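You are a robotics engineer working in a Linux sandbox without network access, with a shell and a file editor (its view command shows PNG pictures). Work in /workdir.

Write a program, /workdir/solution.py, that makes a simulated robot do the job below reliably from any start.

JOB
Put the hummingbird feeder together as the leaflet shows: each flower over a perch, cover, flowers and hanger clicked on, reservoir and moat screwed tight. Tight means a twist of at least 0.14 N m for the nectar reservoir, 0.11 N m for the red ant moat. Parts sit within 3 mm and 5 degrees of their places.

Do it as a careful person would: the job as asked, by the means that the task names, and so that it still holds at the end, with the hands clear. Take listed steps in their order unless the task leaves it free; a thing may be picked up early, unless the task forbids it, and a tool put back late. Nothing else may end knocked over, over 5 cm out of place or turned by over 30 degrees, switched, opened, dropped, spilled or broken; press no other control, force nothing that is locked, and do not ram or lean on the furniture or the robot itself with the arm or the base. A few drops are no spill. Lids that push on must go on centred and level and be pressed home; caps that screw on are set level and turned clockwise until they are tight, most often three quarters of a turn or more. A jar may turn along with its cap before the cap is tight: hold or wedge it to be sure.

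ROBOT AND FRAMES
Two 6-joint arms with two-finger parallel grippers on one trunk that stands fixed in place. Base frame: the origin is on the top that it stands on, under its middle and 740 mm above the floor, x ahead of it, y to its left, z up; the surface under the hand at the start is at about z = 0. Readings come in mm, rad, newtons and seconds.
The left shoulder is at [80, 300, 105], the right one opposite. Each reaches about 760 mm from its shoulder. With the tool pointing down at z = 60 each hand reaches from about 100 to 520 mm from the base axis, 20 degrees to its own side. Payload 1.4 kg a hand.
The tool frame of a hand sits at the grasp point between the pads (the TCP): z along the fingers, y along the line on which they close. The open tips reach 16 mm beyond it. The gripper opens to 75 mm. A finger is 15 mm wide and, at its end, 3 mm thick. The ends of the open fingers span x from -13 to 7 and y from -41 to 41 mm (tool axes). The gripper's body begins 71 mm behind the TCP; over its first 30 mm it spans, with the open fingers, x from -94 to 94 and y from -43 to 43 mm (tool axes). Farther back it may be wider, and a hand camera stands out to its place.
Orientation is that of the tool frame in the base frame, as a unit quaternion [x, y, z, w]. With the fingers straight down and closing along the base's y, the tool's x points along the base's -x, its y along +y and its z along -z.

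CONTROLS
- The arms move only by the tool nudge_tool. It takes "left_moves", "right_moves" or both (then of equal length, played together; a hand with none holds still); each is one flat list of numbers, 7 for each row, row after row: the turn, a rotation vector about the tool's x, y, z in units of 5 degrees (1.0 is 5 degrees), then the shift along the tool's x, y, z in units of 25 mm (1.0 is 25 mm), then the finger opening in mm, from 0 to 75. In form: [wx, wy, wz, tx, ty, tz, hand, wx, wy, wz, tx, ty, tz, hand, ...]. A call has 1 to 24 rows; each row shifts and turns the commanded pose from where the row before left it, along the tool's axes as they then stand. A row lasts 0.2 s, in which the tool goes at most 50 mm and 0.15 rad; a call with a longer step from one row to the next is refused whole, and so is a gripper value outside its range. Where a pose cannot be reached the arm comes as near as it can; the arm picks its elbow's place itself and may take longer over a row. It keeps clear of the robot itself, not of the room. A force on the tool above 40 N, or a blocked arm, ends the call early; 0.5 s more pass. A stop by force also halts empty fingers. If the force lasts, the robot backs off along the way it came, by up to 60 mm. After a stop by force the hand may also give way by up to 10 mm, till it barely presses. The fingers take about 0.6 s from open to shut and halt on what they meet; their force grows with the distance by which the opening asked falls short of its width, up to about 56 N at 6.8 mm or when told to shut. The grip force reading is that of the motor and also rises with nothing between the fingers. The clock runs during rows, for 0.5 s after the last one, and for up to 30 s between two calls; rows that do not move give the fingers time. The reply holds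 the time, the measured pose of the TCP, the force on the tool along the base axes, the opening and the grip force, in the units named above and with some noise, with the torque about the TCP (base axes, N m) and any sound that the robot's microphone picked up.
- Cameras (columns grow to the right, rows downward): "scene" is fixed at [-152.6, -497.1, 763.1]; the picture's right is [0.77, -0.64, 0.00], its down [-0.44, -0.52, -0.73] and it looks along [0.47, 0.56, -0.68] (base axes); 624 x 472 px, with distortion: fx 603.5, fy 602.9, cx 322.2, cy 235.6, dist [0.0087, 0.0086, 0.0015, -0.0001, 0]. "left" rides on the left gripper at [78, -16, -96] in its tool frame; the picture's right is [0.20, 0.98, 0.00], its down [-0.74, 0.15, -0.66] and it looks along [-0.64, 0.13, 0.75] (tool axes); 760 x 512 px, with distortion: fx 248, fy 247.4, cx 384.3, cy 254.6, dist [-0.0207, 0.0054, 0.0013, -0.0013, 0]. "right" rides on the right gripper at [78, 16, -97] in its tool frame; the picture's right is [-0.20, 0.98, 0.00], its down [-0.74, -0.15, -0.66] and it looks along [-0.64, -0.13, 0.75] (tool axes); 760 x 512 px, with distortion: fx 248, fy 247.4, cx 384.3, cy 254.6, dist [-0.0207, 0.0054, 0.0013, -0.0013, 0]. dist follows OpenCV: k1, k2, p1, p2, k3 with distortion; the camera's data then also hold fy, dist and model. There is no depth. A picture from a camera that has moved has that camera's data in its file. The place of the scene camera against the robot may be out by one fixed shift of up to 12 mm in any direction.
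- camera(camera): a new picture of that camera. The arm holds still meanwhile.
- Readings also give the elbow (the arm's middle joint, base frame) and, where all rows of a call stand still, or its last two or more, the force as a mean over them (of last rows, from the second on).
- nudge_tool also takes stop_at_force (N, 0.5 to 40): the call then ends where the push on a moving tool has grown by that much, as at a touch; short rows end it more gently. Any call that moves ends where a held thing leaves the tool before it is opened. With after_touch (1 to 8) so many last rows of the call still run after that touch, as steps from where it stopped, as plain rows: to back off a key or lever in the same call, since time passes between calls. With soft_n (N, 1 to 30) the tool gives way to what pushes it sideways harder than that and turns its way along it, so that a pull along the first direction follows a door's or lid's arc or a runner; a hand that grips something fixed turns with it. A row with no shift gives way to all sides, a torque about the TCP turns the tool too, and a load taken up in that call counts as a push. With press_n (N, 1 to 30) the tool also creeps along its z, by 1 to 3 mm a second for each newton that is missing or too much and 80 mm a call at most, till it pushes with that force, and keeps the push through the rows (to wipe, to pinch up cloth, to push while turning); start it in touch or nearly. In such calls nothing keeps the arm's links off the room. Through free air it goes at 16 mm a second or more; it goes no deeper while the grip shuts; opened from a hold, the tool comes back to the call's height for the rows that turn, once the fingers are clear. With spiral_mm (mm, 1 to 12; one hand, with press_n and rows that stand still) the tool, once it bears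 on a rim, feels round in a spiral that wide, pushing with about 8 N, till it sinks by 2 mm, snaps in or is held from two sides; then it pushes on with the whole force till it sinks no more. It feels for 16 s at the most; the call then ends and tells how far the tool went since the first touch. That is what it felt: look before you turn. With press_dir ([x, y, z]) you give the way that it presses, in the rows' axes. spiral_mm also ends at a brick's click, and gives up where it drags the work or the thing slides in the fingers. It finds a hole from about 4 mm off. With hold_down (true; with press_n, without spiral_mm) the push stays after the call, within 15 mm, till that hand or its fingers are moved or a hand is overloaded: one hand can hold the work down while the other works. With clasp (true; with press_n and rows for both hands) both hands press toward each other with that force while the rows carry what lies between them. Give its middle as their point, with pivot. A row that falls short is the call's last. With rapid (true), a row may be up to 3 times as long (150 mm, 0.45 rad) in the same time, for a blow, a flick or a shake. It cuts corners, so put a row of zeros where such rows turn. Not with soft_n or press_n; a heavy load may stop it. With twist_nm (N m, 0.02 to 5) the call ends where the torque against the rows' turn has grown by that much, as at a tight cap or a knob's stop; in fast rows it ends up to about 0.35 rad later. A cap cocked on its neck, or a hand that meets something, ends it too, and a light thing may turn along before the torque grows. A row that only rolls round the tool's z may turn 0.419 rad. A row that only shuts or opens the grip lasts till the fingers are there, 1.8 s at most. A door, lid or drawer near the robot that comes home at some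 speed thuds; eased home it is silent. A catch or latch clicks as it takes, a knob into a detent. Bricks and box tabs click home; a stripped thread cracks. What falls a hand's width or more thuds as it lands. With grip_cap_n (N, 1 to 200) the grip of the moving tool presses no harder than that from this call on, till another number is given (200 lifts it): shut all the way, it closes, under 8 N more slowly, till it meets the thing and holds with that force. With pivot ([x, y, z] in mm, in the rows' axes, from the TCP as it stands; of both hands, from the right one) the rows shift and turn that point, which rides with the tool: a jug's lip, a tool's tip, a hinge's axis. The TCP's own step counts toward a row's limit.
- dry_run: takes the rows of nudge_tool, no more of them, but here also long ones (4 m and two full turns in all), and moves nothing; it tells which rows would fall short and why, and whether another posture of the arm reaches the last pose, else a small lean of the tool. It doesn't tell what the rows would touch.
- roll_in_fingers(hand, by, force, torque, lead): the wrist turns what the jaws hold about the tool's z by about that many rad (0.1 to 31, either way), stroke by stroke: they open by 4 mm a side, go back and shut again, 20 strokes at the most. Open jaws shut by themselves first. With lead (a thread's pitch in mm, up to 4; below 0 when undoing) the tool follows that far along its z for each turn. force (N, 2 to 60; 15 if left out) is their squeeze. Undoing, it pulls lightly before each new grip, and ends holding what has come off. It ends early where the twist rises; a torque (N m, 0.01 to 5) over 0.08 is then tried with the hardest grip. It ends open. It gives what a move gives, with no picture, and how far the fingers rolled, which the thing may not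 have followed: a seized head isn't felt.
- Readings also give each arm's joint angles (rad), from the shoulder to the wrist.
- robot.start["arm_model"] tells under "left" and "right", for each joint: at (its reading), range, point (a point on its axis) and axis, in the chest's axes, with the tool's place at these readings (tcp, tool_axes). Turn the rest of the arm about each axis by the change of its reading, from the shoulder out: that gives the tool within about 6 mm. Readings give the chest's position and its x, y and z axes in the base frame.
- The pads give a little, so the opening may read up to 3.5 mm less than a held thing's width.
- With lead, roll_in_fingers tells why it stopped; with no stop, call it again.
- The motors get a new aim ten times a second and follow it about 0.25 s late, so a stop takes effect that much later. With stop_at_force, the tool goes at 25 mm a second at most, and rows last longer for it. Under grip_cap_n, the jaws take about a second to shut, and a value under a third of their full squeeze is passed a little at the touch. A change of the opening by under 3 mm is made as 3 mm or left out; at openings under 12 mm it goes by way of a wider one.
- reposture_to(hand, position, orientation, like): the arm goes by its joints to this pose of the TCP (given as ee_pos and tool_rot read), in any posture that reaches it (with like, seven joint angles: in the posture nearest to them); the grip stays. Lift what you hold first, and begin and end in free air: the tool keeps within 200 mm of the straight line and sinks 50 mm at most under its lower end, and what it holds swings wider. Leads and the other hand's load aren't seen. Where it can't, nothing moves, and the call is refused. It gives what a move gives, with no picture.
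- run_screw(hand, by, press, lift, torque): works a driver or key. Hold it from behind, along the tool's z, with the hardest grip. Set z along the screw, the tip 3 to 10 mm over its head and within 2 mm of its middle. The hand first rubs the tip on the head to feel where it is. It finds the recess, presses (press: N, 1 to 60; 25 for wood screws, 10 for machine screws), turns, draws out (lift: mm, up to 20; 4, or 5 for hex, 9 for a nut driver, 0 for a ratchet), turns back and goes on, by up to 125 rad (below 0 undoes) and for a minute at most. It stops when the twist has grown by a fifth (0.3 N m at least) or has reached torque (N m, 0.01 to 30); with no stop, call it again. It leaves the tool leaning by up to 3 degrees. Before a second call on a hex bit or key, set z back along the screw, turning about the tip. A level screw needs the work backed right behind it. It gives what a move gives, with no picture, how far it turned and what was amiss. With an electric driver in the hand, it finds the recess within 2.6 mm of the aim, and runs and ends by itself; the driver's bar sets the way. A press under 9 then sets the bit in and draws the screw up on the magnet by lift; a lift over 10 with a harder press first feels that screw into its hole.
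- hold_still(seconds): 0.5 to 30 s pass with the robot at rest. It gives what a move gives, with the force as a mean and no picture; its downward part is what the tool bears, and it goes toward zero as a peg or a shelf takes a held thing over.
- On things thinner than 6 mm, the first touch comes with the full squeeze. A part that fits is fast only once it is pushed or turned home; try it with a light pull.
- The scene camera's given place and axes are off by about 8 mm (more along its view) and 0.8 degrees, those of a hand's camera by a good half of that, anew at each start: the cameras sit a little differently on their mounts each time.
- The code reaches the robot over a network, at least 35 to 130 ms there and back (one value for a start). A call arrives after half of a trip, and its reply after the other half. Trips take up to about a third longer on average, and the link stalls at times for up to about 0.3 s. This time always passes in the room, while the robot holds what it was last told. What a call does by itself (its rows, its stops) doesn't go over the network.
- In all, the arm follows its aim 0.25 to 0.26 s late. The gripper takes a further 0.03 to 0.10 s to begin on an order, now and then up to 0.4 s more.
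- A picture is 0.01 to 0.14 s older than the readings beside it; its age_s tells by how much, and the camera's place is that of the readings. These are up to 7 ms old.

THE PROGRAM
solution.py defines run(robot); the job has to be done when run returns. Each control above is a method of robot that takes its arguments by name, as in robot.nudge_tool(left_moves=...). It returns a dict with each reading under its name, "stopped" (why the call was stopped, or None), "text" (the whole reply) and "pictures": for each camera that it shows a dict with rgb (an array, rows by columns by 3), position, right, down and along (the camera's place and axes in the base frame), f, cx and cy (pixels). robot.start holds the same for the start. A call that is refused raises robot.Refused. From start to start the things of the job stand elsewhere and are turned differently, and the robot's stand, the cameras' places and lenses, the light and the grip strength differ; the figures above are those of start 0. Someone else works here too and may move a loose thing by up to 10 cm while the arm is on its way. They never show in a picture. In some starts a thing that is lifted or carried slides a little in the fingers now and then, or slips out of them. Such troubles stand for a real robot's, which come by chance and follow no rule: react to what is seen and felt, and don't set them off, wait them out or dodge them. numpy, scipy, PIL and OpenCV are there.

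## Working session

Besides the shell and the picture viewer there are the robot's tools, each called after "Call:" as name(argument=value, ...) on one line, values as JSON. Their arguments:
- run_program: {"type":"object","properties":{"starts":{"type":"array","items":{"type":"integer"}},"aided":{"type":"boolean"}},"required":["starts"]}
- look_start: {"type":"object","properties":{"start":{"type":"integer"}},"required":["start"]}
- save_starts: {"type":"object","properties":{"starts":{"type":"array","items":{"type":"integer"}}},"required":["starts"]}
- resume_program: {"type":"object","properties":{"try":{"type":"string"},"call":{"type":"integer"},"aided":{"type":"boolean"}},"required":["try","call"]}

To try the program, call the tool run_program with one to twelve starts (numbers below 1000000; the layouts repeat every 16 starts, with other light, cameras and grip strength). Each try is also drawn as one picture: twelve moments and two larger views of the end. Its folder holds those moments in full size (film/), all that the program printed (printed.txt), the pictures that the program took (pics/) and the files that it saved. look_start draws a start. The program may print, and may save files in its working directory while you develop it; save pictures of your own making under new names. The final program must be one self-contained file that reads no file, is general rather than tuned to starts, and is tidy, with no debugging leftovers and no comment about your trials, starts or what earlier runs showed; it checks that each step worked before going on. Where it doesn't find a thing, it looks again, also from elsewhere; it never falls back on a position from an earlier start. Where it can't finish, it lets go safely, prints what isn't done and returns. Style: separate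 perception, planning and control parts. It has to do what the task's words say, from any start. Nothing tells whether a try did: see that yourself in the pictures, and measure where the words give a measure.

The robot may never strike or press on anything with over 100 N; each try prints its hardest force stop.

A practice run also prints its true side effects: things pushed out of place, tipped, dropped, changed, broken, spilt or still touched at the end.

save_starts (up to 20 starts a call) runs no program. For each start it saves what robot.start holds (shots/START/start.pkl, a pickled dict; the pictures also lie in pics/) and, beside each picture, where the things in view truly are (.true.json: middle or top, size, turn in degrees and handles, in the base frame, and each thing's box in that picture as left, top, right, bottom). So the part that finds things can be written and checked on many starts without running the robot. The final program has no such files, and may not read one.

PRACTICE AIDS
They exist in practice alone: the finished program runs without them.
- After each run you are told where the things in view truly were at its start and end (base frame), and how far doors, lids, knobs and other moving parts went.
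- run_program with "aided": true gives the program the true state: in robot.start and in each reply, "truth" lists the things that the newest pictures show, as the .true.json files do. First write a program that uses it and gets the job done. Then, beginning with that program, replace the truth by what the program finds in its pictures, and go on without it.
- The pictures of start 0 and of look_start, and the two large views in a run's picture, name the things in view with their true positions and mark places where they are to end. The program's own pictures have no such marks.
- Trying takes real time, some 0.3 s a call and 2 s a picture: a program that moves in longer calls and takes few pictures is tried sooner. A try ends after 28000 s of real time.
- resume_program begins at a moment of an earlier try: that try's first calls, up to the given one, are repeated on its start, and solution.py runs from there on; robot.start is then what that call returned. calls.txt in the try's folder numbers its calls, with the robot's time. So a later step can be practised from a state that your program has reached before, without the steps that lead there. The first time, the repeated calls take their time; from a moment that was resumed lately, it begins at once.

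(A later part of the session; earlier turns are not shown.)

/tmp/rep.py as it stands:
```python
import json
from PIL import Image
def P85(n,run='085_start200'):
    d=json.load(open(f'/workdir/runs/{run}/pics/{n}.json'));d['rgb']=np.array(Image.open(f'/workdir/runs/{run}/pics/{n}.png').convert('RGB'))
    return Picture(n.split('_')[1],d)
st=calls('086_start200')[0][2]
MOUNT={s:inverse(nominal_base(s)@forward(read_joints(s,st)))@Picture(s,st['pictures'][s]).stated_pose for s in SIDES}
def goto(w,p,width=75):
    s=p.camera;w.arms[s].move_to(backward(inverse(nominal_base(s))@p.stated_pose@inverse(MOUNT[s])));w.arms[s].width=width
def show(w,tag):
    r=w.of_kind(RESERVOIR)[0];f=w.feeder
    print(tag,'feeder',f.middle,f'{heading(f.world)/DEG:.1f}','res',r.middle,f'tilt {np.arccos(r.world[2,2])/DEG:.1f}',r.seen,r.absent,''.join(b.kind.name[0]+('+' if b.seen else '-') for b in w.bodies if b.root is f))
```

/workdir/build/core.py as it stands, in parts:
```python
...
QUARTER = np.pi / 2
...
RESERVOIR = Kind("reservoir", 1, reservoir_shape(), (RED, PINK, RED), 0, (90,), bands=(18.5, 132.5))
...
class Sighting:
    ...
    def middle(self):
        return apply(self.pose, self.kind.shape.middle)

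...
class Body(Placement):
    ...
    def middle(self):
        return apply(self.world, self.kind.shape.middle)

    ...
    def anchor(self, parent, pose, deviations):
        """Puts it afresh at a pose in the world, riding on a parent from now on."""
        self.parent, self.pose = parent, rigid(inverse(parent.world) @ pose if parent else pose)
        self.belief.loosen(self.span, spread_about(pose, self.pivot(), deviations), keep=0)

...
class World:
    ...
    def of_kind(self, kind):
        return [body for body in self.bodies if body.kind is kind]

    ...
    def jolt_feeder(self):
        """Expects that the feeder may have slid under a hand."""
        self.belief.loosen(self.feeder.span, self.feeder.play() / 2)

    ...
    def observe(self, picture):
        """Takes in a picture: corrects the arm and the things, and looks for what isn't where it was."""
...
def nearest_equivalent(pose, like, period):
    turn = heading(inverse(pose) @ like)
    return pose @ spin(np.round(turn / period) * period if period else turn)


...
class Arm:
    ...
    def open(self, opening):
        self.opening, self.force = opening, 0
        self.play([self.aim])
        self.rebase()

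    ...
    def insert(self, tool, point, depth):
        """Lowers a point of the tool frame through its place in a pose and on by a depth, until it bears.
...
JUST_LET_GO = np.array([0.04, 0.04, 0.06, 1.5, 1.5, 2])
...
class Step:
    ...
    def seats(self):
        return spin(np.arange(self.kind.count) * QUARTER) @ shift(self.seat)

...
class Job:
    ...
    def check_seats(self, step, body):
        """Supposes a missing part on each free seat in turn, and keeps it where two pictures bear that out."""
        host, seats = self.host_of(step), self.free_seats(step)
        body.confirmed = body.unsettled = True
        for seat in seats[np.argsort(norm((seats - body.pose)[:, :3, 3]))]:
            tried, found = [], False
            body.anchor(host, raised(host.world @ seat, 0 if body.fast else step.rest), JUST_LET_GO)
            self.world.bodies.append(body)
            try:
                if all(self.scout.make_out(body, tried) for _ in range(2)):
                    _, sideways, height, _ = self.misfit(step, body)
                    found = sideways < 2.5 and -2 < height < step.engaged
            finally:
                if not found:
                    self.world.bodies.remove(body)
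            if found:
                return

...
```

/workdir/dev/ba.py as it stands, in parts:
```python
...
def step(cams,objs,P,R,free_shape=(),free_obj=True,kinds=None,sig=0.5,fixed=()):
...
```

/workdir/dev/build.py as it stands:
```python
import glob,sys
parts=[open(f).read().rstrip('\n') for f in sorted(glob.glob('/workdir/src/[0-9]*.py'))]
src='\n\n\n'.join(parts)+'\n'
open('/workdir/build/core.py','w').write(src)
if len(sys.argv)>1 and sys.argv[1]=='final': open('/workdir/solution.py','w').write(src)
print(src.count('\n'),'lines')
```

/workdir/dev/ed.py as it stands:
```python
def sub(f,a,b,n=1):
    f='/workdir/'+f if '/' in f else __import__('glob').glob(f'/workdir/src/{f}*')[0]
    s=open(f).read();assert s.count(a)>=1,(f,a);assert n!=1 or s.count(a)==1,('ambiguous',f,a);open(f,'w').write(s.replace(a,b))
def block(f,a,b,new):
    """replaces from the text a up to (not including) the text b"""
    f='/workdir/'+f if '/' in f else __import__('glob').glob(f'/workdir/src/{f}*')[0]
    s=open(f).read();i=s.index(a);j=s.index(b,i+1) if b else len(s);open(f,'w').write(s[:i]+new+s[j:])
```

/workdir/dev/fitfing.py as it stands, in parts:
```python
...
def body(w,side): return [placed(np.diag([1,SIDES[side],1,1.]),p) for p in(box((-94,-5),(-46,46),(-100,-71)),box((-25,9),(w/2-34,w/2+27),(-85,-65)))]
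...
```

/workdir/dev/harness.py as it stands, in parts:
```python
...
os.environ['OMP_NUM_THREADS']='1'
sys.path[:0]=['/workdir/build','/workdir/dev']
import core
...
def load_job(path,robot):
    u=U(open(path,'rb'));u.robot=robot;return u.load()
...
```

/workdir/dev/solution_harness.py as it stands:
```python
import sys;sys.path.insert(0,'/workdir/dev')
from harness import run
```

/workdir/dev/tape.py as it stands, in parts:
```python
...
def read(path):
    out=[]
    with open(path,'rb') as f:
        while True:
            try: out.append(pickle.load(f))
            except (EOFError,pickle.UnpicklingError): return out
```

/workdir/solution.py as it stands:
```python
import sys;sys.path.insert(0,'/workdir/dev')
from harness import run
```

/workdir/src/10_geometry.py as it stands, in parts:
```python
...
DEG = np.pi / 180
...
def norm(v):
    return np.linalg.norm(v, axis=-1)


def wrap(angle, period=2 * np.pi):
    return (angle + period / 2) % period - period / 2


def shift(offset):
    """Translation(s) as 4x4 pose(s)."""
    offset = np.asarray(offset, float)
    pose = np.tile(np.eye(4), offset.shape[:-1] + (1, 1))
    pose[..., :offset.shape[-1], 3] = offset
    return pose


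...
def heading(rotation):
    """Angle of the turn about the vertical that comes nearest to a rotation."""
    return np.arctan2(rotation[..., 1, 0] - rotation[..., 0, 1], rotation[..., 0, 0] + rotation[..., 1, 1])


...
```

```bash
cd /workdir && python3 - <<'E'
import sys;sys.path.insert(0,'/workdir/dev')
from ed import *
sub('80','''        for seat in seats[np.argsort(norm((seats - body.pose)[:, :3, 3]))]:
            tried, found = [], False
''','''        for seat in seats[np.argsort(norm((seats - body.pose)[:, :3, 3]))]:
            seat, tried, found = nearest_equivalent(seat, body.pose, step.period), [], False
''')
E
grep -n "def nearest_equivalent" -A10 src/10_geometry.py; python3 dev/build.py; dev/pp <<'E'
exec(open('/tmp/rep.py').read())
rng=np.random.default_rng(1);out=[]
for k in range(80):
    w=load_job('/tmp/w85.pkl',None);w.random=np.random.default_rng(k)
    p=P85('513_right');goto(w,p,42)
    r=w.of_kind(RESERVOIR)[0];r.anchor(r.parent,shift(rng.normal(size=3)*.6)@r.world,JUST_LET_GO);w.jolt_feeder()
    w.feeder.pose=shift(np.r_[rng.normal(size=2),0])@w.feeder.pose
    p=P85('524_left');goto(w,p);w.observe(p)
    e=(norm(w.feeder.middle[:2]-[299,-6.1]),wrap(heading(w.feeder.world)-48.8*DEG,QUARTER)/DEG,norm(r.middle-[299.4,-5.9,113]))
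    if e[0]>5 or abs(e[1])>10 or e[2]>4: print(k,np.array(e))
print('done')
E
```

```text
3229 lines
done
```

```bash
cd /workdir && grep -n "def nearest_equivalent" -A10 src/*.py | cut -d- -f3-; cmp solution.py dev/solution_harness.py && cat dev/limit.json
```

```text
src/65_grasps.py:114:def nearest_equivalent(pose, like, period):
    turn = heading(inverse(pose) @ like)
    return pose @ spin(np.round(turn / period) * period if period else turn)


def resting(kind, pose):
    """The pose, moved up or down until the part touches the table."""
    return raised(pose, -apply(pose, kind.shape.vertices)[:, Z].min())


def fallen_over(kind, pose):
{"setbacks":16,"exp":"exp_seats.py"}
```

Call:
run_program(starts=[200,133,135,138,140,143], aided=true)

```text
start 200: the program ran to its end; ended at 2219 s after 912 calls; force stops 0; side effects: none; picture: runs/088_start200/film.png
truly, at the start (base frame, mm): feeder basin middle [261.0, 261.0, 13.0], turned -114.0 degrees; white baffle ring middle [382.0, 425.0, 9.0], turned 151.0 degrees; green perch middle [536.0, 602.0, 10.0], turned 76.0 degrees; green perch middle [422.0, 607.0, 10.0], turned 164.0 degrees; green perch middle [273.0, -1.0, 10.0], turned -37.0 degrees; green perch middle [403.0, 291.0, 10.0], turned 40.0 degrees; feeder cover middle [124.0, 636.0, 15.0], turned 14.0 degrees; yellow flower port middle [375.0, -170.0, 11.0], turned 170.0 degrees; yellow flower port middle [236.0, 130.0, 11.0], turned -98.0 degrees; yellow flower port middle [183.0, -93.0, 11.0], turned -161.0 degrees; yellow flower port middle [529.0, 4.0, 11.0], turned 170.0 degrees; nectar reservoir middle [389.0, 70.0, 29.0], turned 168.0 degrees; red ant moat middle [608.0, 7.0, 20.0], turned -57.0 degrees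; hanger middle [486.0, 296.0, 8.0], turned 125.0 degrees; drying block middle [478.0, 126.0, 13.0], turned -80.0 degrees; leaflet middle [664.0, 270.0, 133.0], turned -90.0 degrees
truly, at the end (base frame, mm): feeder basin middle [301.0, 3.0, 13.0], turned 179.0 degrees; white baffle ring middle [301.0, 2.0, 13.0], turned 123.0 degrees; green perch middle [233.0, 72.0, 14.0], turned 134.0 degrees; green perch middle [232.0, -66.0, 14.0], turned -136.0 degrees; green perch middle [371.0, 71.0, 14.0], turned 44.0 degrees; green perch middle [370.0, -67.0, 14.0], turned -46.0 degrees; feeder cover middle [301.0, 3.0, 34.0], turned 179.0 degrees; yellow flower port middle [267.0, 38.0, 42.0], turned 31.0 degrees; yellow flower port middle [335.0, -32.0, 41.0], turned 65.0 degrees; yellow flower port middle [266.0, -32.0, 41.0], turned -3.0 degrees; yellow flower port middle [336.0, 37.0, 42.0], turned 100.0 degrees; nectar reservoir middle [301.0, 3.0, 107.0], turned 61.0 degrees; red ant moat middle [301.0, 3.0, 189.0], turned -137.0 degrees; hanger middle [301.0, 3.0, 229.0], turned 98.0 degrees; drying block middle [478.0, 126.0, 13.0], turned -80.0 degrees; leaflet middle [664.0, 270.0, 133.0], turned -90.0 degrees
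[35] the cover didn't show plainly. [124] the baffle doesn't show where it was let go. [148] no cover in sight. [156] the cover lies otherwise than was thought. [259] the perch doesn't show where it was let go. [268] the perch slipped out of the fingers. [277] the perch didn't show plainly. [282] the perch didn't show plainly. [330] the perch lies otherwise than was thought. [477] the flower doesn't show where it was let go. [605] the reservoir doesn't show where it was let go. [726] the moat doesn't show where it was let go. [888] the hanger doesn't show where it was let go. [909] The feeder is put together. 
calls 912 pics 229 clock 2219 real 2244 cpu 557

start 133: the program ran to its end; ended at 614 s after 260 calls; force stops 2, the hardest at 43 N; side effects: none; picture: runs/088_start133/film.png
truly, at the start (base frame, mm): feeder basin middle [332.0, -14.0, 13.0], turned -94.0 degrees; white baffle ring middle [307.0, 214.0, 9.0], turned 155.0 degrees; green perch middle [495.0, 65.0, 10.0], turned 79.0 degrees; green perch middle [344.0, 437.0, 10.0], turned -78.0 degrees; green perch middle [142.0, -243.0, 10.0], turned -77.0 degrees; green perch middle [259.0, -201.0, 10.0], turned 31.0 degrees; feeder cover middle [497.0, 467.0, 15.0], turned -127.0 degrees; yellow flower port middle [387.0, -356.0, 11.0], turned 127.0 degrees; yellow flower port middle [276.0, -307.0, 11.0], turned -122.0 degrees; yellow flower port middle [497.0, -362.0, 11.0], turned 151.0 degrees; yellow flower port middle [275.0, 115.0, 11.0], turned -108.0 degrees; nectar reservoir middle [452.0, -119.0, 28.0], turned -85.0 degrees; red ant moat middle [584.0, -359.0, 20.0], turned -84.0 degrees; hanger middle [128.0, -62.0, 8.0], turned -92.0 degrees; drying block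 middle [460.0, -200.0, 13.0], turned -90.0 degrees; leaflet middle [662.0, -18.0, 133.0], turned -91.0 degrees
truly, at the end (base frame, mm): feeder basin middle [302.0, -9.0, 13.0], turned -91.0 degrees; white baffle ring middle [302.0, -9.0, 13.0], turned 116.0 degrees; green perch middle [495.0, 65.0, 10.0], turned 79.0 degrees; green perch middle [344.0, 437.0, 10.0], turned -78.0 degrees; green perch middle [259.0, -201.0, 10.0], turned 31.0 degrees; feeder cover middle [302.0, -9.0, 34.0], turned -91.0 degrees; yellow flower port middle [387.0, -356.0, 11.0], turned 127.0 degrees; yellow flower port middle [276.0, -307.0, 11.0], turned -122.0 degrees; yellow flower port middle [497.0, -362.0, 11.0], turned 151.0 degrees; yellow flower port middle [275.0, 115.0, 11.0], turned -108.0 degrees; nectar reservoir middle [452.0, -119.0, 28.0], turned -85.0 degrees; red ant moat middle [584.0, -359.0, 20.0], turned -84.0 degrees; hanger middle [128.0, -62.0, 8.0], turned -92.0 degrees; drying block middle [460.0, -200.0, 13.0], turned -90.0 degrees; leaflet middle [662.0, -18.0, 133.0], turned -91.0 degrees
[87] the baffle doesn't show where it was let go. [137] the cover doesn't show where it was let go. [153] no cover in sight. [193] stopped in row 6 (left hand): the force on the tool passed its limit at 41 N (the readings are from after the stop); the commanded pose is now the measured one. [214] stopped in row 6 (left hand): the force on the tool passed its limit at 43 N (the readings are from after the stop); the commanded pose is now the measured one. ENOUGH
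calls 260 pics 64 clock 614 real 656 cpu 132

start 135: the program ran to its end; ended at 1799 s after 783 calls; force stops 0; side effects: none; picture: runs/088_start135/film.png
truly, at the start (base frame, mm): feeder basin middle [275.0, 17.0, 13.0], turned -167.0 degrees; white baffle ring middle [102.0, 109.0, 9.0], turned -64.0 degrees; green perch middle [181.0, 258.0, 10.0], turned 146.0 degrees; green perch middle [552.0, 349.0, 10.0], turned -131.0 degrees; green perch middle [210.0, -396.0, 10.0], turned -130.0 degrees; green perch middle [418.0, -94.0, 10.0], turned -76.0 degrees; feeder cover middle [442.0, 209.0, 15.0], turned -95.0 degrees; yellow flower port middle [516.0, -287.0, 11.0], turned -113.0 degrees; yellow flower port middle [208.0, -148.0, 11.0], turned -103.0 degrees; yellow flower port middle [516.0, -345.0, 11.0], turned -176.0 degrees; yellow flower port middle [295.0, -169.0, 11.0], turned -116.0 degrees; nectar reservoir middle [358.0, -300.0, 29.0], turned 66.0 degrees; red ant moat middle [363.0, -175.0, 20.0], turned -46.0 degrees; hanger middle [460.0, 16.0, 8.0], turned -152.0 degrees; drying block middle [460.0, -200.0, 13.0], turned -90.0 degrees; leaflet middle [653.0, -64.0, 133.0], turned -90.0 degrees
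truly, at the end (base frame, mm): feeder basin middle [199.0, 0.0, 13.0], turned 71.0 degrees; green perch middle [156.0, 87.0, 14.0], turned 116.0 degrees; green perch middle [242.0, -88.0, 14.0], turned -64.0 degrees; green perch middle [287.0, 42.0, 14.0], turned 26.0 degrees; green perch middle [111.0, -43.0, 14.0], turned -154.0 degrees; feeder cover middle [199.0, 0.0, 34.0], turned 70.0 degrees; yellow flower port middle [178.0, 44.0, 41.0], turned 163.0 degrees; yellow flower port middle [155.0, -21.0, 41.0], turned 116.0 degrees; yellow flower port middle [220.0, -45.0, 42.0], turned 121.0 degrees; nectar reservoir middle [199.0, 0.0, 107.0], turned -161.0 degrees; red ant moat middle [199.0, 0.0, 189.0], turned -116.0 degrees; hanger middle [199.0, 0.0, 229.0], turned -137.0 degrees; drying block middle [460.0, -200.0, 13.0], turned -90.0 degrees
[67] the baffle or the feeder has shifted. [98] the baffle doesn't show where it was let go. [196] the perch doesn't show where it was let go. [370] the flower doesn't show where it was let go. [492] the reservoir doesn't show where it was let go. [611] the moat doesn't show where it was let go. [762] the hanger doesn't show where it was let go. [781] The feeder is put together. 
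calls 783 pics 184 clock 1799 real 1851 cpu 369

start 138: the program ran to its end; ended at 1613 s after 662 calls; force stops 0; side effects: hb flower1 is still touched; picture: runs/088_start138/film.png
truly, at the start (base frame, mm): feeder basin middle [240.0, 62.0, 13.0], turned 75.0 degrees; white baffle ring middle [218.0, 221.0, 9.0], turned -111.0 degrees; green perch middle [231.0, 385.0, 10.0], turned 123.0 degrees; green perch middle [35.0, 125.0, 10.0], turned -9.0 degrees; green perch middle [99.0, 50.0, 10.0], turned 2.0 degrees; green perch middle [508.0, -284.0, 10.0], turned -134.0 degrees; feeder cover middle [414.0, 318.0, 15.0], turned -1.0 degrees; yellow flower port middle [406.0, -5.0, 11.0], turned -14.0 degrees; yellow flower port middle [325.0, -392.0, 11.0], turned 78.0 degrees; yellow flower port middle [227.0, -83.0, 11.0], turned -159.0 degrees; yellow flower port middle [189.0, -332.0, 11.0], turned -126.0 degrees; nectar reservoir middle [460.0, 110.0, 29.0], turned 167.0 degrees; red ant moat middle [297.0, -271.0, 20.0], turned -36.0 degrees; hanger middle [284.0, -166.0, 8.0], turned 142.0 degrees; drying block middle [410.0, -150.0, 13.0], turned -90.0 degrees; leaflet middle [614.0, 20.0, 133.0], turned -90.0 degrees
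truly, at the end (base frame, mm): feeder basin middle [272.0, 28.0, 23.0], turned 84.0 degrees; white baffle ring middle [273.0, 28.0, 23.0], turned 100.0 degrees; green perch middle [349.0, 89.0, 26.0], turned 39.0 degrees; green perch middle [196.0, -33.0, 23.0], turned -141.0 degrees; green perch middle [211.0, 104.0, 35.0], turned 129.0 degrees; feeder cover middle [273.0, 26.0, 44.0], turned -96.0 degrees; yellow flower port middle [406.0, -5.0, 11.0], turned -14.0 degrees; yellow flower port middle [243.0, 64.0, 59.0], turned 109.0 degrees; yellow flower port middle [304.0, -12.0, 46.0], turned 165.0 degrees; yellow flower port middle [189.0, -332.0, 11.0], turned -126.0 degrees; nectar reservoir middle [460.0, 110.0, 29.0], turned 167.0 degrees; red ant moat middle [297.0, -271.0, 20.0], turned -36.0 degrees; hanger middle [284.0, -166.0, 8.0], turned 142.0 degrees; leaflet middle [614.0, 20.0, 133.0], turned -90.0 degrees; drying block middle [410.0, -150.0, 13.0], turned -90.0 degrees
[85] the baffle doesn't show where it was let go. [135] the cover doesn't show where it was let go. [179] the perch doesn't show where it was let go. [184] the perch didn't show plainly. [288] the perch didn't show plainly. [293] the perch didn't show plainly. [297] the perch didn't show plainly. [302] the perch didn't show plainly. [305] the perch isn't where it was. [324] no perch in sight. [425] the flower doesn't show where it was let go. [437] the flower or the feeder has shifted. [662] the flower or the feeder has shifted. ENOUGH
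calls 662 pics 172 clock 1611 real 1807 cpu 440

start 140: the program ran to its end; ended at 1822 s after 783 calls; force stops 0; side effects: none; picture: runs/088_start140/film.png
truly, at the start (base frame, mm): feeder basin middle [425.0, -122.0, 13.0], turned -86.0 degrees; white baffle ring middle [173.0, 80.0, 9.0], turned -18.0 degrees; green perch middle [182.0, -45.0, 10.0], turned 74.0 degrees; green perch middle [225.0, 292.0, 10.0], turned -60.0 degrees; green perch middle [142.0, -346.0, 10.0], turned -75.0 degrees; green perch middle [342.0, -545.0, 10.0], turned 38.0 degrees; feeder cover middle [403.0, 150.0, 15.0], turned -58.0 degrees; yellow flower port middle [299.0, -223.0, 11.0], turned -8.0 degrees; yellow flower port middle [272.0, -332.0, 11.0], turned -93.0 degrees; yellow flower port middle [241.0, -255.0, 11.0], turned -164.0 degrees; yellow flower port middle [208.0, -360.0, 11.0], turned -136.0 degrees; nectar reservoir middle [415.0, -357.0, 29.0], turned -115.0 degrees; red ant moat middle [601.0, -412.0, 20.0], turned 47.0 degrees; hanger middle [244.0, -150.0, 8.0], turned 7.0 degrees; drying block middle [394.0, -274.0, 13.0], turned -116.0 degrees; leaflet middle [664.0, -130.0, 133.0], turned -90.0 degrees
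truly, at the end (base frame, mm): feeder basin middle [280.0, 1.0, 13.0], turned 164.0 degrees; green perch middle [365.0, 49.0, 14.0], turned 29.0 degrees; green perch middle [328.0, -84.0, 14.0], turned -61.0 degrees; green perch middle [232.0, 86.0, 14.0], turned 119.0 degrees; green perch middle [195.0, -48.0, 14.0], turned -151.0 degrees; feeder cover middle [280.0, 1.0, 34.0], turned 164.0 degrees; yellow flower port middle [323.0, 25.0, 41.0], turned -50.0 degrees; yellow flower port middle [256.0, 43.0, 41.0], turned -145.0 degrees; yellow flower port middle [237.0, -23.0, 41.0], turned -41.0 degrees; yellow flower port middle [304.0, -42.0, 41.0], turned 44.0 degrees; nectar reservoir middle [280.0, 1.0, 107.0], turned -170.0 degrees; red ant moat middle [280.0, 1.0, 189.0], turned 4.0 degrees; hanger middle [280.0, 1.0, 229.0], turned 102.0 degrees; drying block middle [394.0, -274.0, 13.0], turned -116.0 degrees; leaflet middle [664.0, -130.0, 133.0], turned -90.0 degrees
[88] the baffle doesn't show where it was let go. [138] the cover doesn't show where it was let go. [183] the perch doesn't show where it was let go. [343] the flower doesn't show where it was let go. [472] the reservoir doesn't show where it was let go. [590] the moat doesn't show where it was let go. [753] the hanger doesn't show where it was let go. [781] The feeder is put together. 
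calls 783 pics 188 clock 1822 real 1937 cpu 401

start 143: the program ran to its end; ended at 603 s after 248 calls; force stops 1, the hardest at 42 N; side effects: none; picture: runs/088_start143/film.png
truly, at the start (base frame, mm): feeder basin middle [267.0, 96.0, 13.0], turned -41.0 degrees; white baffle ring middle [407.0, 454.0, 9.0], turned 14.0 degrees; green perch middle [142.0, 341.0, 10.0], turned -167.0 degrees; green perch middle [212.0, 365.0, 10.0], turned -64.0 degrees; green perch middle [209.0, -238.0, 10.0], turned 158.0 degrees; green perch middle [476.0, -274.0, 10.0], turned -180.0 degrees; feeder cover middle [455.0, 310.0, 15.0], turned -96.0 degrees; yellow flower port middle [471.0, -192.0, 11.0], turned -86.0 degrees; yellow flower port middle [448.0, 193.0, 11.0], turned -119.0 degrees; yellow flower port middle [203.0, -53.0, 11.0], turned -64.0 degrees; nectar reservoir middle [259.0, -147.0, 29.0], turned 78.0 degrees; red ant moat middle [345.0, -352.0, 20.0], turned 105.0 degrees; hanger middle [238.0, 256.0, 8.0], turned -84.0 degrees; drying block middle [460.0, -100.0, 13.0], turned -90.0 degrees; leaflet middle [668.0, 62.0, 133.0], turned -90.0 degrees
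truly, at the end (base frame, mm): feeder basin middle [296.0, 58.0, 13.0], turned 0.0 degrees; white baffle ring middle [296.0, 58.0, 13.0], turned -47.0 degrees; green perch middle [142.0, 341.0, 10.0], turned -167.0 degrees; green perch middle [156.0, 409.0, 10.0], turned -71.0 degrees; green perch middle [209.0, -238.0, 10.0], turned 158.0 degrees; green perch middle [476.0, -274.0, 10.0], turned -180.0 degrees; feeder cover middle [296.0, 58.0, 34.0], turned 179.0 degrees; yellow flower port middle [471.0, -192.0, 11.0], turned -86.0 degrees; yellow flower port middle [448.0, 193.0, 11.0], turned -119.0 degrees; yellow flower port middle [315.0, -58.0, 11.0], turned 120.0 degrees; yellow flower port middle [203.0, -53.0, 11.0], turned -64.0 degrees; nectar reservoir middle [259.0, -147.0, 29.0], turned 78.0 degrees; red ant moat middle [345.0, -352.0, 20.0], turned 105.0 degrees; hanger middle [238.0, 256.0, 8.0], turned -84.0 degrees; drying block middle [460.0, -100.0, 13.0], turned -90.0 degrees; leaflet middle [668.0, 62.0, 133.0], turned -90.0 degrees
[100] the baffle doesn't show where it was let go. [149] the cover doesn't show where it was let go. [165] no cover in sight. [204] stopped in row 6 (left hand): the force on the tool passed its limit at 42 N (the readings are from after the stop); the commanded pose is now the measured one. ENOUGH
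calls 248 pics 68 clock 603 real 696 cpu 155
```

```bash
cd /workdir && f(){ awk -v a=$2 -v b=$3 '$1>=a && $1<=b' runs/$1/log.txt | grep -v " \. [lr] \|travel()\|look_at_part\|== CK\|SETBACK" | cut -c1-170 | awk '{$2="";print}' | sed 's/  */ /g'; }; echo 133; f 088_start133 122 160; echo 143; f 088_start143 134 170; echo 138; f 088_start138 405 470
```

```text
133
124 let_go(58)
127 LOOK left 0.9s lea flo10 per11 per16 dry7 covF~[-0.2 -0.1 -0.4] res8
127 EXP displaced cover
127 make_out(cover@[320. -92. 37.])
129 LOOK left 1.4s lea flo4 flo3 moa7 han6 dry7 covF-~ per6 per5 res8
131 LOOK left 1.0s lea flo4 moa7 han6 basF[-6.6 -4.8 -0.1] covF-~ per6 per5 res7
133 LOOK left 1.3s lea flo4 flo4 flo10 per12 moa7 dry7 covF!~ per6 res8
133 check_seats(cover cover@[ 316. -101. 37.])
133 make_out(cover@[288. -13. 34.])
135 LOOK left 0.7s lea flo10 dry7 res8 covF~[-1. 2.6 -0.9]
135 make_out(cover@[287. -8. 33.])
137 LOOK left 1.3s lea flo10 per12 moa7 dry7 per6 res8 covF~[-1.6 4.9 -0.9]
137 PRINT Trying again: the cover doesn't show where it was let go.
137 search()
139 LOOK left 2.6s lea per12 moa7 dry7 per6 per5 res8 bafF!
139 search()
141 LOOK left 1.3s lea flo4 per12 moa8 dry8 per6 per5 res8 bafF!
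141 search()
143 LOOK right 1.8s lea flo10 per12 per18 han7 res8 bafF!
143 search()
145 LOOK left 1.2s lea flo4 moa8 han7 dry8 per6 per5 res8 bafF!
145 search()
147 LOOK left 0.5s lea moa8 per6 res8
147 search()
149 LOOK left 0.9s lea flo4 per12 moa8 per6 res8
149 check_seats(cover cover@[ 0. 0. 14.])
149 make_out(cover@[288. -11. 35.])
151 LOOK right 0.8s flo10 per12 per15 han7 per5 covF~[-1.4 3.4 -0.3]
151 make_out(cover@[287. -6. 34.])
153 LOOK right 0.8s lea flo10 per11 han6 basF[-7.1 0.5 -0. ] covF~[-0.9 1.5 -0.7]
153 PRINT Trying again: no cover in sight.
153 examine(cover cover@[288. -7. 34.]) -> True 0.0s
153 press_again(cover cover@[288. -7. 34.])
153 approach(cover@[288. -7. 34.] [left tilt0 at[288. -7. 50.] c0.0 b[] gNone])
157 LOOK left 0.7s lea flo10 per12 per15 dry8 res8 covF
160 close() -> 0.0s
143
135 let_go(58)
138 LOOK left 1.2s lea han11 covF~[-0. -0.1 -0.6] per15 flo15 dry14 flo12 res12
138 EXP displaced cover
138 make_out(cover@[321. -10. 37.])
140 LOOK left 1.7s lea han11 covF!~ per15 flo15 dry14 res12
142 LOOK right 1.1s flo10 flo14 basF[-7.1 17.2 -0.1] han11 covF!~ res12
144 LOOK right 1.4s lea flo10 flo14 basF[-7.9 17.9 -0.1] han9 covF!~ dry14
144 check_seats(cover cover@[323. -1. 37.])
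144 make_out(cover@[283. 83. 34.])
147 LOOK left 1.2s flo10 moa13 per15 flo15 dry14 flo12 res12 covF~[ 2.3 -2.4 -1.2]
147 make_out(cover@[286. 79. 33.])
149 LOOK left 1.6s lea flo10 moa13 per15 flo15 dry14 flo12 res12 covF~[ 4.6 -5. -0.4]
149 PRINT Trying again: the cover doesn't show where it was let go.
149 search()
151 LOOK right 1.8s lea han10 dry14 flo12 bafF! per12 per10
151 search()
153 LOOK right 2.5s lea flo14 han10 flo15 dry14 flo12 res12 bafF! per13 per11
153 search()
155 LOOK right 0.5s han10 per13 per11
155 search()
157 LOOK right 2.2s lea flo14 han10 bafF!
157 search()
159 LOOK right 1.3s lea flo14 han10 dry14 bafF!
159 search()
161 LOOK left 2.1s han11 bafF! per12 per11
161 check_seats(cover cover@[ 0. 0. 14.])
161 make_out(cover@[284. 81. 35.])
163 LOOK left 2.7s flo10 moa12 per15 flo15 dry14 res12 bafF! covF~[ 3.3 -3.7 -0.2] flo11
163 make_out(cover@[288. 76. 34.])
165 LOOK left 1.0s lea flo10 flo14 basF[-3.3 11.7 0. ] moa12 dry14 res12 bafF! covF~[ 0.2 -0.4 -0.8] flo11
165 PRINT Trying again: no cover in sight.
165 examine(cover cover@[288. 77. 34.]) -> True 0.0s
165 press_again(cover cover@[288. 77. 34.])
165 approach(cover@[288. 77. 34.] [left tilt0 at[288. 77. 50.] c0.0 b[] gNone])
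168 LOOK left 0.9s lea flo10 flo14 han11 moa12 dry14 per11 res12 bafF! covF flo12
138
405 let_go(42)
408 LOOK right 0.9s lea flo4 perF moa4 res2 dry4 flo3 han4 covF perF floF~[-0.1 0.8 0.4] perF
408 EXP displaced flower
408 make_out(flower@[309. 39. 45.])
410 LOOK right 1.6s lea res2 dry4 flo3 covF perF! floF!~[-10. 44.7 4.4] perF
412 LOOK right 0.9s lea res2 dry4 flo3 covF perF floF!~[-10. 44.7 4.4] perF
414 LOOK right 6.0s lea perF res2 perF flo5 covF floF!~[-10. 44.6 4.4] perF
414 check_seats(flower flower@[309. 39. 45.])
414 make_out(flower@[322. 64. 41.])
416 LOOK right 2.8s res2 covF perF floF!~
418 LOOK right 1.1s lea res2 dry4 flo5 covF perF floF!~
420 LOOK right 2.6s lea dry4 flo4 covF perF perF floF!~
420 make_out(flower@[320. -4. 41.])
422 LOOK right 0.9s lea flo5 moa4 res2 dry4 flo4 han4 covF perF floF~[-0.3 0.9 0.2]
422 make_out(flower@[319. -5. 41.])
425 LOOK right 0.7s lea res2 flo4 covF perF floF~[-0.1 0.6 -0.1]
425 PRINT Trying again: the flower doesn't show where it was let go.
425 examine(flower flower@[320. -5. 40.]) -> True 0.0s
425 pick() -> [right tilt30 at[ 194. -329. 25.] c1.1 b[] gNone] 0.9s
425 pick() -> [right tilt20 at[ 329. -385. 26.] c0.1 b[] gNone] 1.0s
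425 pick() -> [right tilt0 at[319. -5. 56.] c0.7 b[] gNone] 2.1s
425 pick() -> [right tilt20 at[ 329. -385. 26.] c0.1 b[] gNone] 1.0s
425 take(flower@[ 327. -387. 11.] [right tilt20 at[ 329. -385. 26.] c0.1 b[] gNone])
425 approach(flower@[ 327. -387. 11.] [right tilt20 at[ 329. -385. 26.] c0.1 b[] gNone])
427 LOOK right 1.1s flo4 flo5 moa4 han4 covF perF
430 close() -> 0.0s
432 LOOK right 1.1s flo4 floH[0.2 0.7 0.4] moa4 basF[ 1.4 3.6 -0.1] han4 covF perF
432 place() -> [right tilt21 at[251. 68. 58.] c0.1 b[] g1] 0.0s
432 put_on(flower flower@[ 328. -388. 44.] [right tilt21 at[251. 68. 58.] c0.1 b[] g1])
435 LOOK right 2.5s floH[-1. 0.7 -5.3] perF han4 covF perF perF floF flo-? flo-? flo-?
437 LOOK left 1.9s lea floH[-0.5 -3.2 -2. ] moa4 res3 dry4 han4 covF perF floF flo4
437 PRINT Trying again: the flower or the feeder has shifted.
437 place() -> [right tilt28 at[251. 68. 60.] c0.4 b[] g1] 0.0s
437 put_on(flower flower@[250. 56. 65.] [right tilt28 at[251. 68. 60.] c0.4 b[] g1])
441 LOOK right 1.0s floH[-0.6 -0.5 -1.3] perF res3 perF covF perF floF
443 LOOK right 1.0s floH[-0.6 -1.1 -0.7] perF res3 perF covF perF floF
445 LOOK right 0.7s floH[-1.2 -0.9 -0.8] perF res3 perF covF perF floF
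450 insert(7.50) -> 6.66 0.0s
452 seek() -> 0.0s
452 press(flower flower@[246. 65. 43.])
459 let_go(42)
462 LOOK right 0.6s floF~[-0.5 -0.8 1.2] perF res3 perF covF perF floF
462 examine(flower flower@[249. 65. 43.]) -> True 0.0s
462 press_again(flower flower@[249. 65. 43.])
462 approach(flower@[249. 65. 43.] [left tilt0 at[249. 65. 58.] c0.0 b[] gNone])
466 LOOK left 0.7s lea floF perF moa4 res3 perF han4 covF perF floF flo4
469 close() -> 0.0s
470 press(flower flower@[249. 65. 43.])
```

```bash
cd /workdir && awk '$1>=445 && $1<=560' runs/088_start138/log.txt | grep -v "travel()\|look_at_part\|== CK\|SETBACK" | cut -c1-200 | awk '{$2="";print}' | sed 's/  */ /g'; sed -n 111,135p src/70_control.py; grep -n "def seek" -A28 src/70_control.py;  grep -n "def insert" -A22 src/70_control.py
```

```text
445 LOOK right 0.7s floH[-1.2 -0.9 -0.8] perF res3 perF covF perF floF
446 . r 3r F[-0.8 -2.3 -0.2] Tz0.01 w26.5 z80.7
447 . r 3r F[-1.1 -1.7 0. ] Tz0.01 w26.5 z76.5
448 . r 3r F[0.8 2.3 0.1] Tz-0.04 w26.5 z75.9
449 . r 4r F[-2.2 -3.4 3.3] Tz-0.02 w26.5 z73.7
450 . r 4r F[-1.8 2.4 5.3] Tz-0.03 w26.5 z74.1
450 insert(7.50) -> 6.66 0.0s
451 . r 4r F[-0.5 -0.6 -0.5] Tz-0.02 w26.5 z76.1
452 . r 2r F[-0.7 -4.7 8.4] Tz0.00 w26.5 z66.7
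452 seek() -> 0.0s
452 press(flower flower@[246. 65. 43.])
453 . r 7r F[-0.8 -0.1 7.3] Tz0.02 w26.5 z67.1
454 . r 7r F[-2.1 1. 11.3] Tz-0.02 w26.5 z65.9
455 . r 7r F[-2.1 -3.2 13.8] Tz-0.01 w26.5 z64.9
456 . r 7r F[ 0. -3.3 16.2] Tz-0.03 w26.5 z64.2
457 . r 7r F[ 0.3 -3.6 19.9] Tz-0.03 w26.5 z63.3
458 . r 7r F[ 0.9 -0.6 21.7] Tz-0.02 w26.5 z60.6
459 . r 4r F[-3. -4.4 2.6] Tz0.01 w26.5 z64.7 HEARD snap
459 let_go(42)
460 . r 3r F[-0.7 -3.4 -0.6] Tz-0.02 w42.3 z64.2
461 . r 8r F[ 1. 0.1 -1.7] Tz0.00 w42.3 z106.1
462 LOOK right 0.6s floF~[-0.5 -0.8 1.2] perF res3 perF covF perF floF
462 examine(flower flower@[249. 65. 43.]) -> True 0.0s
462 press_again(flower flower@[249. 65. 43.])
462 approach(flower@[249. 65. 43.] [left tilt0 at[249. 65. 58.] c0.0 b[] gNone])
463 . r 19r F[1.5 2. 1. ] Tz-0.05 w42.3 z113.4
464 . r 20r F[ 1.5 -0.3 0.4] Tz0.00 w42.3 z196.4
465 . l 13r F[-2. 2.8 -1.2] Tz0.00 w42.6 z101.4
466 LOOK left 0.7s lea floF perF moa4 res3 perF han4 covF perF floF flo4
467 . l 4r F[ 2.1 -2.2 1.8] Tz-0.04 w42.6 z98.7
468 . l 7r F[ 0.5 -0.2 1.2] Tz0.05 w42.6 z60.4
469 . l 3r F[-0.1 -0.3 -0.3] Tz0.01 w26.7 z59.9
469 close() -> 0.0s
470 . l 4r F[-1. 1.3 -2.3] Tz0.00 w26.7 z60.3
470 press(flower flower@[249. 65. 43.])
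471 . l 7r F[ 2.4 -2.2 6.9] Tz0.00 w26.7 z59.4
472 . l 7r F[-2.1 1.6 5.9] Tz0.00 w26.7 z58.9
473 . l 7r F[-1. 2.8 7.2] Tz0.01 w26.7 z58.6
474 . l 7r F[-1.1 2.3 12.8] Tz0.00 w26.7 z58.2
475 . l 7r F[-0.6 2.5 15.3] Tz0.01 w26.7 z57.7
476 . l 7r F[-0.5 1.8 19.3] Tz0.01 w26.7 z57.4
477 . l 7r F[-0.6 2.1 21.6] Tz0.02 w26.7 z57.1
478 . l 7r F[ 0.3 0.6 25.1] Tz0.05 w26.5 z56.1
479 . l 4r F[ 1.3 -0.8 -3.8] Tz0.03 w26.5 z59.5
479 let_go(42)
480 . l 3r F[-0.6 0.6 -1.2] Tz-0.02 w41.4 z61.2
481 . l 8r F[-0.2 -0.4 -1.5] Tz0.03 w41.4 z106.7
482 LOOK left 0.8s lea floF~[-1. 0.3 1.6] perF moa4 res3 perF han4 covF perF floF flo4
482 examine(flower flower@[249. 65. 44.]) -> True 0.0s
482 press_again(flower flower@[249. 65. 44.])
482 approach(flower@[249. 65. 44.] [left tilt0 at[249. 65. 59.] c0.0 b[] gNone])
483 . l 8r F[-1.6 1.5 -1. ] Tz0.04 w41.4 z100.7
484 LOOK left 0.8s lea flo5 floF perF moa4 res3 perF dry5 han4 covF perF floF flo4
485 . l 7r F[0.4 0. 0.9] Tz-0.03 w41.4 z61.4
486 . l 3r F[-1.2 2.5 -0.5] Tz-0.04 w41.4 z60.1
487 . l 3r F[-1.1 1.7 1.9] Tz-0.02 w26.2 z60.1
487 close() -> 0.0s
488 . l 4r F[ 2.4 -2.7 2.8] Tz-0.04 w26.2 z60.3
488 press(flower flower@[248. 65. 43.])
489 . l 7r F[ 0.6 -1.1 7.3] Tz-0.04 w26.2 z59.8
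490 . l 7r F[ 0. -0.9 10. ] Tz0.01 w26.2 z59.3
491 . l 7r F[-0.3 -0.3 11.2] Tz0.02 w26.2 z59.1
492 . l 7r F[ 1.5 -1.2 16.2] Tz0.02 w26.2 z58.9
493 . l 7r F[-1.7 1.2 17.7] Tz0.01 w26.2 z58.4
494 . l 7r F[ 0.6 -0.7 23.7] Tz-0.01 w26.2 z58.0
495 . l 7r F[ 0. 0.8 23.2] Tz0.02 w26.2 z57.8
496 . l 7r F[ 0.9 0. 27.6] Tz0.04 w26.2 z56.7
497 . l 7r F[-0.1 1.6 28.3] Tz-0.02 w26.2 z54.8
498 . l 7r F[-1.4 2. 30.2] Tz0.01 w26.2 z52.0
499 . l 4r F[-0.3 2. -3.1] Tz0.07 w26.2 z59.4
499 let_go(42)
500 . l 3r F[-1.7 1.1 -0.2] Tz0.02 w42.3 z61.2
501 . l 8r F[ 0.6 -0.6 -1. ] Tz-0.01 w42.3 z105.4
502 LOOK left 0.9s lea flo5 floF~[-0.9 0.6 2.5] perF moa4 res3 perF dry5 han4 covF perF floF flo4
502 examine(flower flower@[248. 66. 43.]) -> False 0.0s
502 pick() -> [left tilt2 at[247. 66. 58.] c0.0 b[] gNone] 1.7s
502 take(flower@[248. 66. 43.] [left tilt2 at[247. 66. 58.] c0.0 b[] gNone])
502 approach(flower@[248. 66. 43.] [left tilt2 at[247. 66. 58.] c0.0 b[] gNone])
503 . l 8r F[ 1. -2.5 1.2] Tz-0.02 w42.3 z91.8
504 LOOK left 0.7s lea floF~[-1.3 0.8 2.8] perF moa5 res3 perF han4 covF perF floF flo4
505 . l 6r F[ 1.4 -1.4 0.3] Tz-0.01 w42.3 z60.8
506 . l 3r F[ 0.3 -0.8 -0.9] Tz-0.01 w26.5 z60.8
506 close() -> 0.0s
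507 . l 6r F[ 0.3 -0.1 -4.6] Tz0.01 w26.5 z91.6
508 LOOK left 2.0s lea floH[-4. 4.3 21.8] perF! moa4 res3 dry5 han4 perF! flo4
508 place() -> [left tilt3 at[248. 65. 60.] c0.0 b[] g1] 0.0s
508 put_on(flower flower@[249. 65. 74.] [left tilt3 at[248. 65. 60.] c0.0 b[] g1])
509 . l 9r F[-2. 3.7 -3.6] Tz0.04 w26.5 z86.8
510 LOOK left 2.1s lea flo5 floH[-3.3 4.4 17.4] moa4 res3 han4 perF!
511 . r 17r F[-1.4 -0.6 -1.4] Tz-0.03 w42.3 z115.8
512 . r 15r F[ 2.5 -0.2 0.8] Tz-0.04 w42.3 z122.7
513 LOOK right 2.3s lea floH[-2. 2.8 16.1] res3 dry5 flo4
514 . l 4r F[ 1.6 -1.2 -2.1] Tz0.02 w26.5 z76.9
515 LOOK left 1.0s lea flo4 floH[-1.5 1.7 1.5] perF moa4 res7 perF han4 perF
516 LOOK right 2.3s lea floH![-1.7 1.7 2. ] res4 dry4 flo4
517 . l 4r F[ 0.2 -0.6 -3.9] Tz0.00 w26.5 z84.9
518 LOOK left 3.3s lea flo4 floH[-1.6 2.6 9.1] moa4 han4 floF
519 LOOK right 2.1s lea floH[-3.7 4. 12.2] res3 dry4 flo3
520 . l 4r F[ 0.1 0.8 -0.9] Tz-0.02 w26.5 z80.9
521 LOOK left 1.9s lea flo4 floH[-1.6 2.8 1.3] perF moa4 perF han4 perF
522 LOOK right 2.0s lea floH![-1.8 2.8 1.5] res3 dry4 flo3
523 . l 4r F[-1.2 0.9 -4.1] Tz-0.05 w26.5 z87.3
524 . l 3r F[ 0.6 -0.3 -1.4] Tz-0.04 w26.5 z84.2
525 . l 3r F[ 1.1 -0.5 -1.4] Tz-0.03 w26.5 z82.8
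526 . l 4r F[-1.5 2.3 -3.3] Tz0.03 w26.5 z78.9
527 . l 4r F[ 1.3 -2. -1.3] Tz-0.04 w26.5 z75.2
528 . l 4r F[-0.1 1.2 -2.2] Tz-0.03 w26.5 z70.4
528 insert(7.50) -> -2.14 0.1s
528 press(flower flower@[248. 63. 42.])
529 . l 7r F[ 1.6 -2.7 -2.8] Tz0.00 w26.5 z67.2
530 . l 7r F[ 3.5 -1.2 0.8] Tz-0.02 w26.5 z64.6
531 . l 7r F[ 2.4 -1.5 5.5] Tz0.00 w26.5 z63.7
532 . l 7r F[0.3 0. 6.5] Tz-0.05 w26.5 z62.0
533 . l 7r F[ 0.6 0. 10.5] Tz-0.01 w26.5 z60.8
534 . l 7r F[ 0.6 -1.5 18.5] Tz-0.01 w26.5 z59.8
535 . l 4r F[-2.1 2.5 -3.5] Tz0.05 w26.5 z70.2
535 let_go(42)
536 . l 3r F[-2.2 1.1 0.3] Tz-0.03 w41.4 z71.3
537 . l 8r F[-0.3 -0.2 -1.9] Tz-0.01 w41.4 z117.5
538 LOOK left 1.8s lea flo4 floF~[ 0.5 -0.8 -1. ] perF moa4 perF dry4 han4 covF perF floF flo3
538 examine(flower flower@[246. 64. 41.]) -> True 0.0s
538 press_again(flower flower@[246. 64. 41.])
538 approach(flower@[246. 64. 41.] [left tilt0 at[246. 64. 56.] c0.0 b[] gNone])
539 . r 15r F[ 1.4 -0.2 1. ] Tz0.04 w42.3 z126.0
540 . r 16r F[ 0.4 -0.1 0.2] Tz0.04 w42.3 z190.4
541 . l 8r F[ 0.9 -0.3 0.2] Tz0.01 w41.4 z97.6
542 LOOK left 2.2s flo4 floF perF res3 perF dry4 covF perF floF
543 . l 7r F[-0.1 -0.5 1.6] Tz0.01 w41.4 z59.1
544 . l 3r F[-0.4 -0.1 2.4] Tz-0.01 w26.2 z58.2
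544 close() -> 0.0s
545 . l 4r F[-0.1 -1.2 3.2] Tz0.06 w26.2 z58.2
545 press(flower flower@[246. 64. 41.])
546 . l 7r F[0.6 1.1 4.6] Tz0.00 w26.2 z57.4
547 . l 7r F[ 1.2 -2.7 10.4] Tz0.02 w26.2 z57.3
548 . l 7r F[-0.4 2.6 9.4] Tz0.00 w26.2 z57.1
549 . l 7r F[-1.3 1.8 14.6] Tz0.04 w26.2 z56.7
550 . l 7r F[ 1.6 -2.5 18.1] Tz-0.02 w26.2 z56.6
551 . l 7r F[-1.1 1.2 21.2] Tz0.04 w26.2 z56.2
552 . l 7r F[ 0.1 0.2 24.3] Tz0.03 w26.2 z55.9
553 . l 7r F[ 1. -0.7 27.2] Tz0.02 w26.2 z55.0
554 . l 4r F[-0.9 0.2 3.5] Tz0.00 w26.2 z57.7
554 let_go(42)
555 . l 3r F[0.6 0. 0.3] Tz-0.01 w42.3 z55.1
556 . l 8r F[ 0.3 0.1 -1.2] Tz-0.01 w42.1 z101.0
557 LOOK left 0.6s flo4 floF~[-0.1 -0.5 1. ] perF res3 perF dry4 covF perF floF flo3
557 examine(flower flower@[246. 64. 42.]) -> True 0.0s
557 press_again(flower flower@[246. 64. 42.])
557 approach(flower@[246. 64. 42.] [left tilt0 at[246. 64. 57.] c0.0 b[] gNone])
558 . l 6r F[1.4 0. 0.8] Tz0.03 w42.1 z98.7
559 LOOK left 1.7s floF perF perF dry4 covF perF floF
560 . l 7r F[-1.3 -0.2 1.5] Tz0.04 w42.1 z59.5
            if stopped:
                self.aim, self.force = self.model.motors, 0
                self.check_hold()
                raise Setback(stopped)
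        self.aim = aims[-1]
        self.check_hold()

    def check_hold(self):
        body = self.held
        if body and self.model.width < body.grip.width - 6:
            self.world.forget(body)
            raise Setback(f"the {body.kind.name} slipped out of the fingers")

    def despite_friction(self, path):
        """The aims that bring the joints through these angles."""
        aims, aim, reached, lag = [], self.aim, self.model.motors, friction(path[-1])
        for angles in path:
            motors = self.model.motors_for(angles)
            moving = abs(motors - reached) > DEADBAND
            aim = np.where(moving, motors + lag * np.sign(motors - reached), aim)
            reached = np.where(moving, motors, reached)
            aims.append(aim)
        return np.array(aims)

    def rebase(self):
294:    def seek(self):
295-        """Feels round for the seat under the part in the hand, with a light push straight down."""
296-        self.ease(raised(self.tool, 2))
297-        self.rig.nudge(self.side, [[0] * 6 + [self.opening]] * 2, press_n=6, spiral_mm=4,
298-                       press_dir=(-forward(self.aim)[Z, :3]).tolist())
299-        self.force = max(self.load, 0)
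300-        self.aim = self.model.motors + self.torques(self.model.angles) * self.force / STIFFNESS
301-        self.check_hold()
302-
303-    @property
304-    def give(self):
305-        """By how many millimetres the motors yield for each newton that pushes the tool up."""
306-        return 1000 * (self.torques(self.model.angles) ** 2 / STIFFNESS).sum()
307-
308-    def torques(self, angles, point=(0, 0, 0)):
309-        """The joint torques for each newton with which a point of the tool frame is pushed down."""
310-        frames = self.model.base.world @ link_frames(angles)
311-        return joint_torques(frames, apply(frames[6], point), -UP)
312-
313-    def loaded_tool(self, point):
314-        """Where the tool is, given that the joints bend under the push."""
315-        angles = self.model.angles
316-        bends = self.model.compliance * self.torques(angles, point) * self.force
317-        return self.model.base.world @ forward(angles - bends)
318-
319-    def bear(self, force, attitude, point, turn=0.0, lead=0.0):
320-        """Pushes straight down at a point of the tool frame, with the tool turned like a given pose.
321-
322-        With a turn, the tool also goes round the vertical through the point and follows a thread down.
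280:    def insert(self, tool, point, depth):
281-        """Lowers a point of the tool frame through its place in a pose and on by a depth, until it bears.
282-
283-        Returns how much of the depth is left.
284-        """
285-        idle = max(self.load, 0)
286-        for height in (5, 3, 1.5):
287-            self.hover(tool, point, height)
288-            if self.load > idle + TOUCH:
289-                return depth + height
290-        self.lean(self.pinpoint(tool, point, -2.3 - self.give))
291-        sunk = (apply(tool, point) - apply(self.tool, point))[Z]
292-        return depth - sunk if sunk < 0.8 else self.lower(raised(tool, -depth))
293-
294-    def seek(self):
295-        """Feels round for the seat under the part in the hand, with a light push straight down."""
296-        self.ease(raised(self.tool, 2))
297-        self.rig.nudge(self.side, [[0] * 6 + [self.opening]] * 2, press_n=6, spiral_mm=4,
298-                       press_dir=(-forward(self.aim)[Z, :3]).tolist())
299-        self.force = max(self.load, 0)
300-        self.aim = self.model.motors + self.torques(self.model.angles) * self.force / STIFFNESS
301-        self.check_hold()
302-
```

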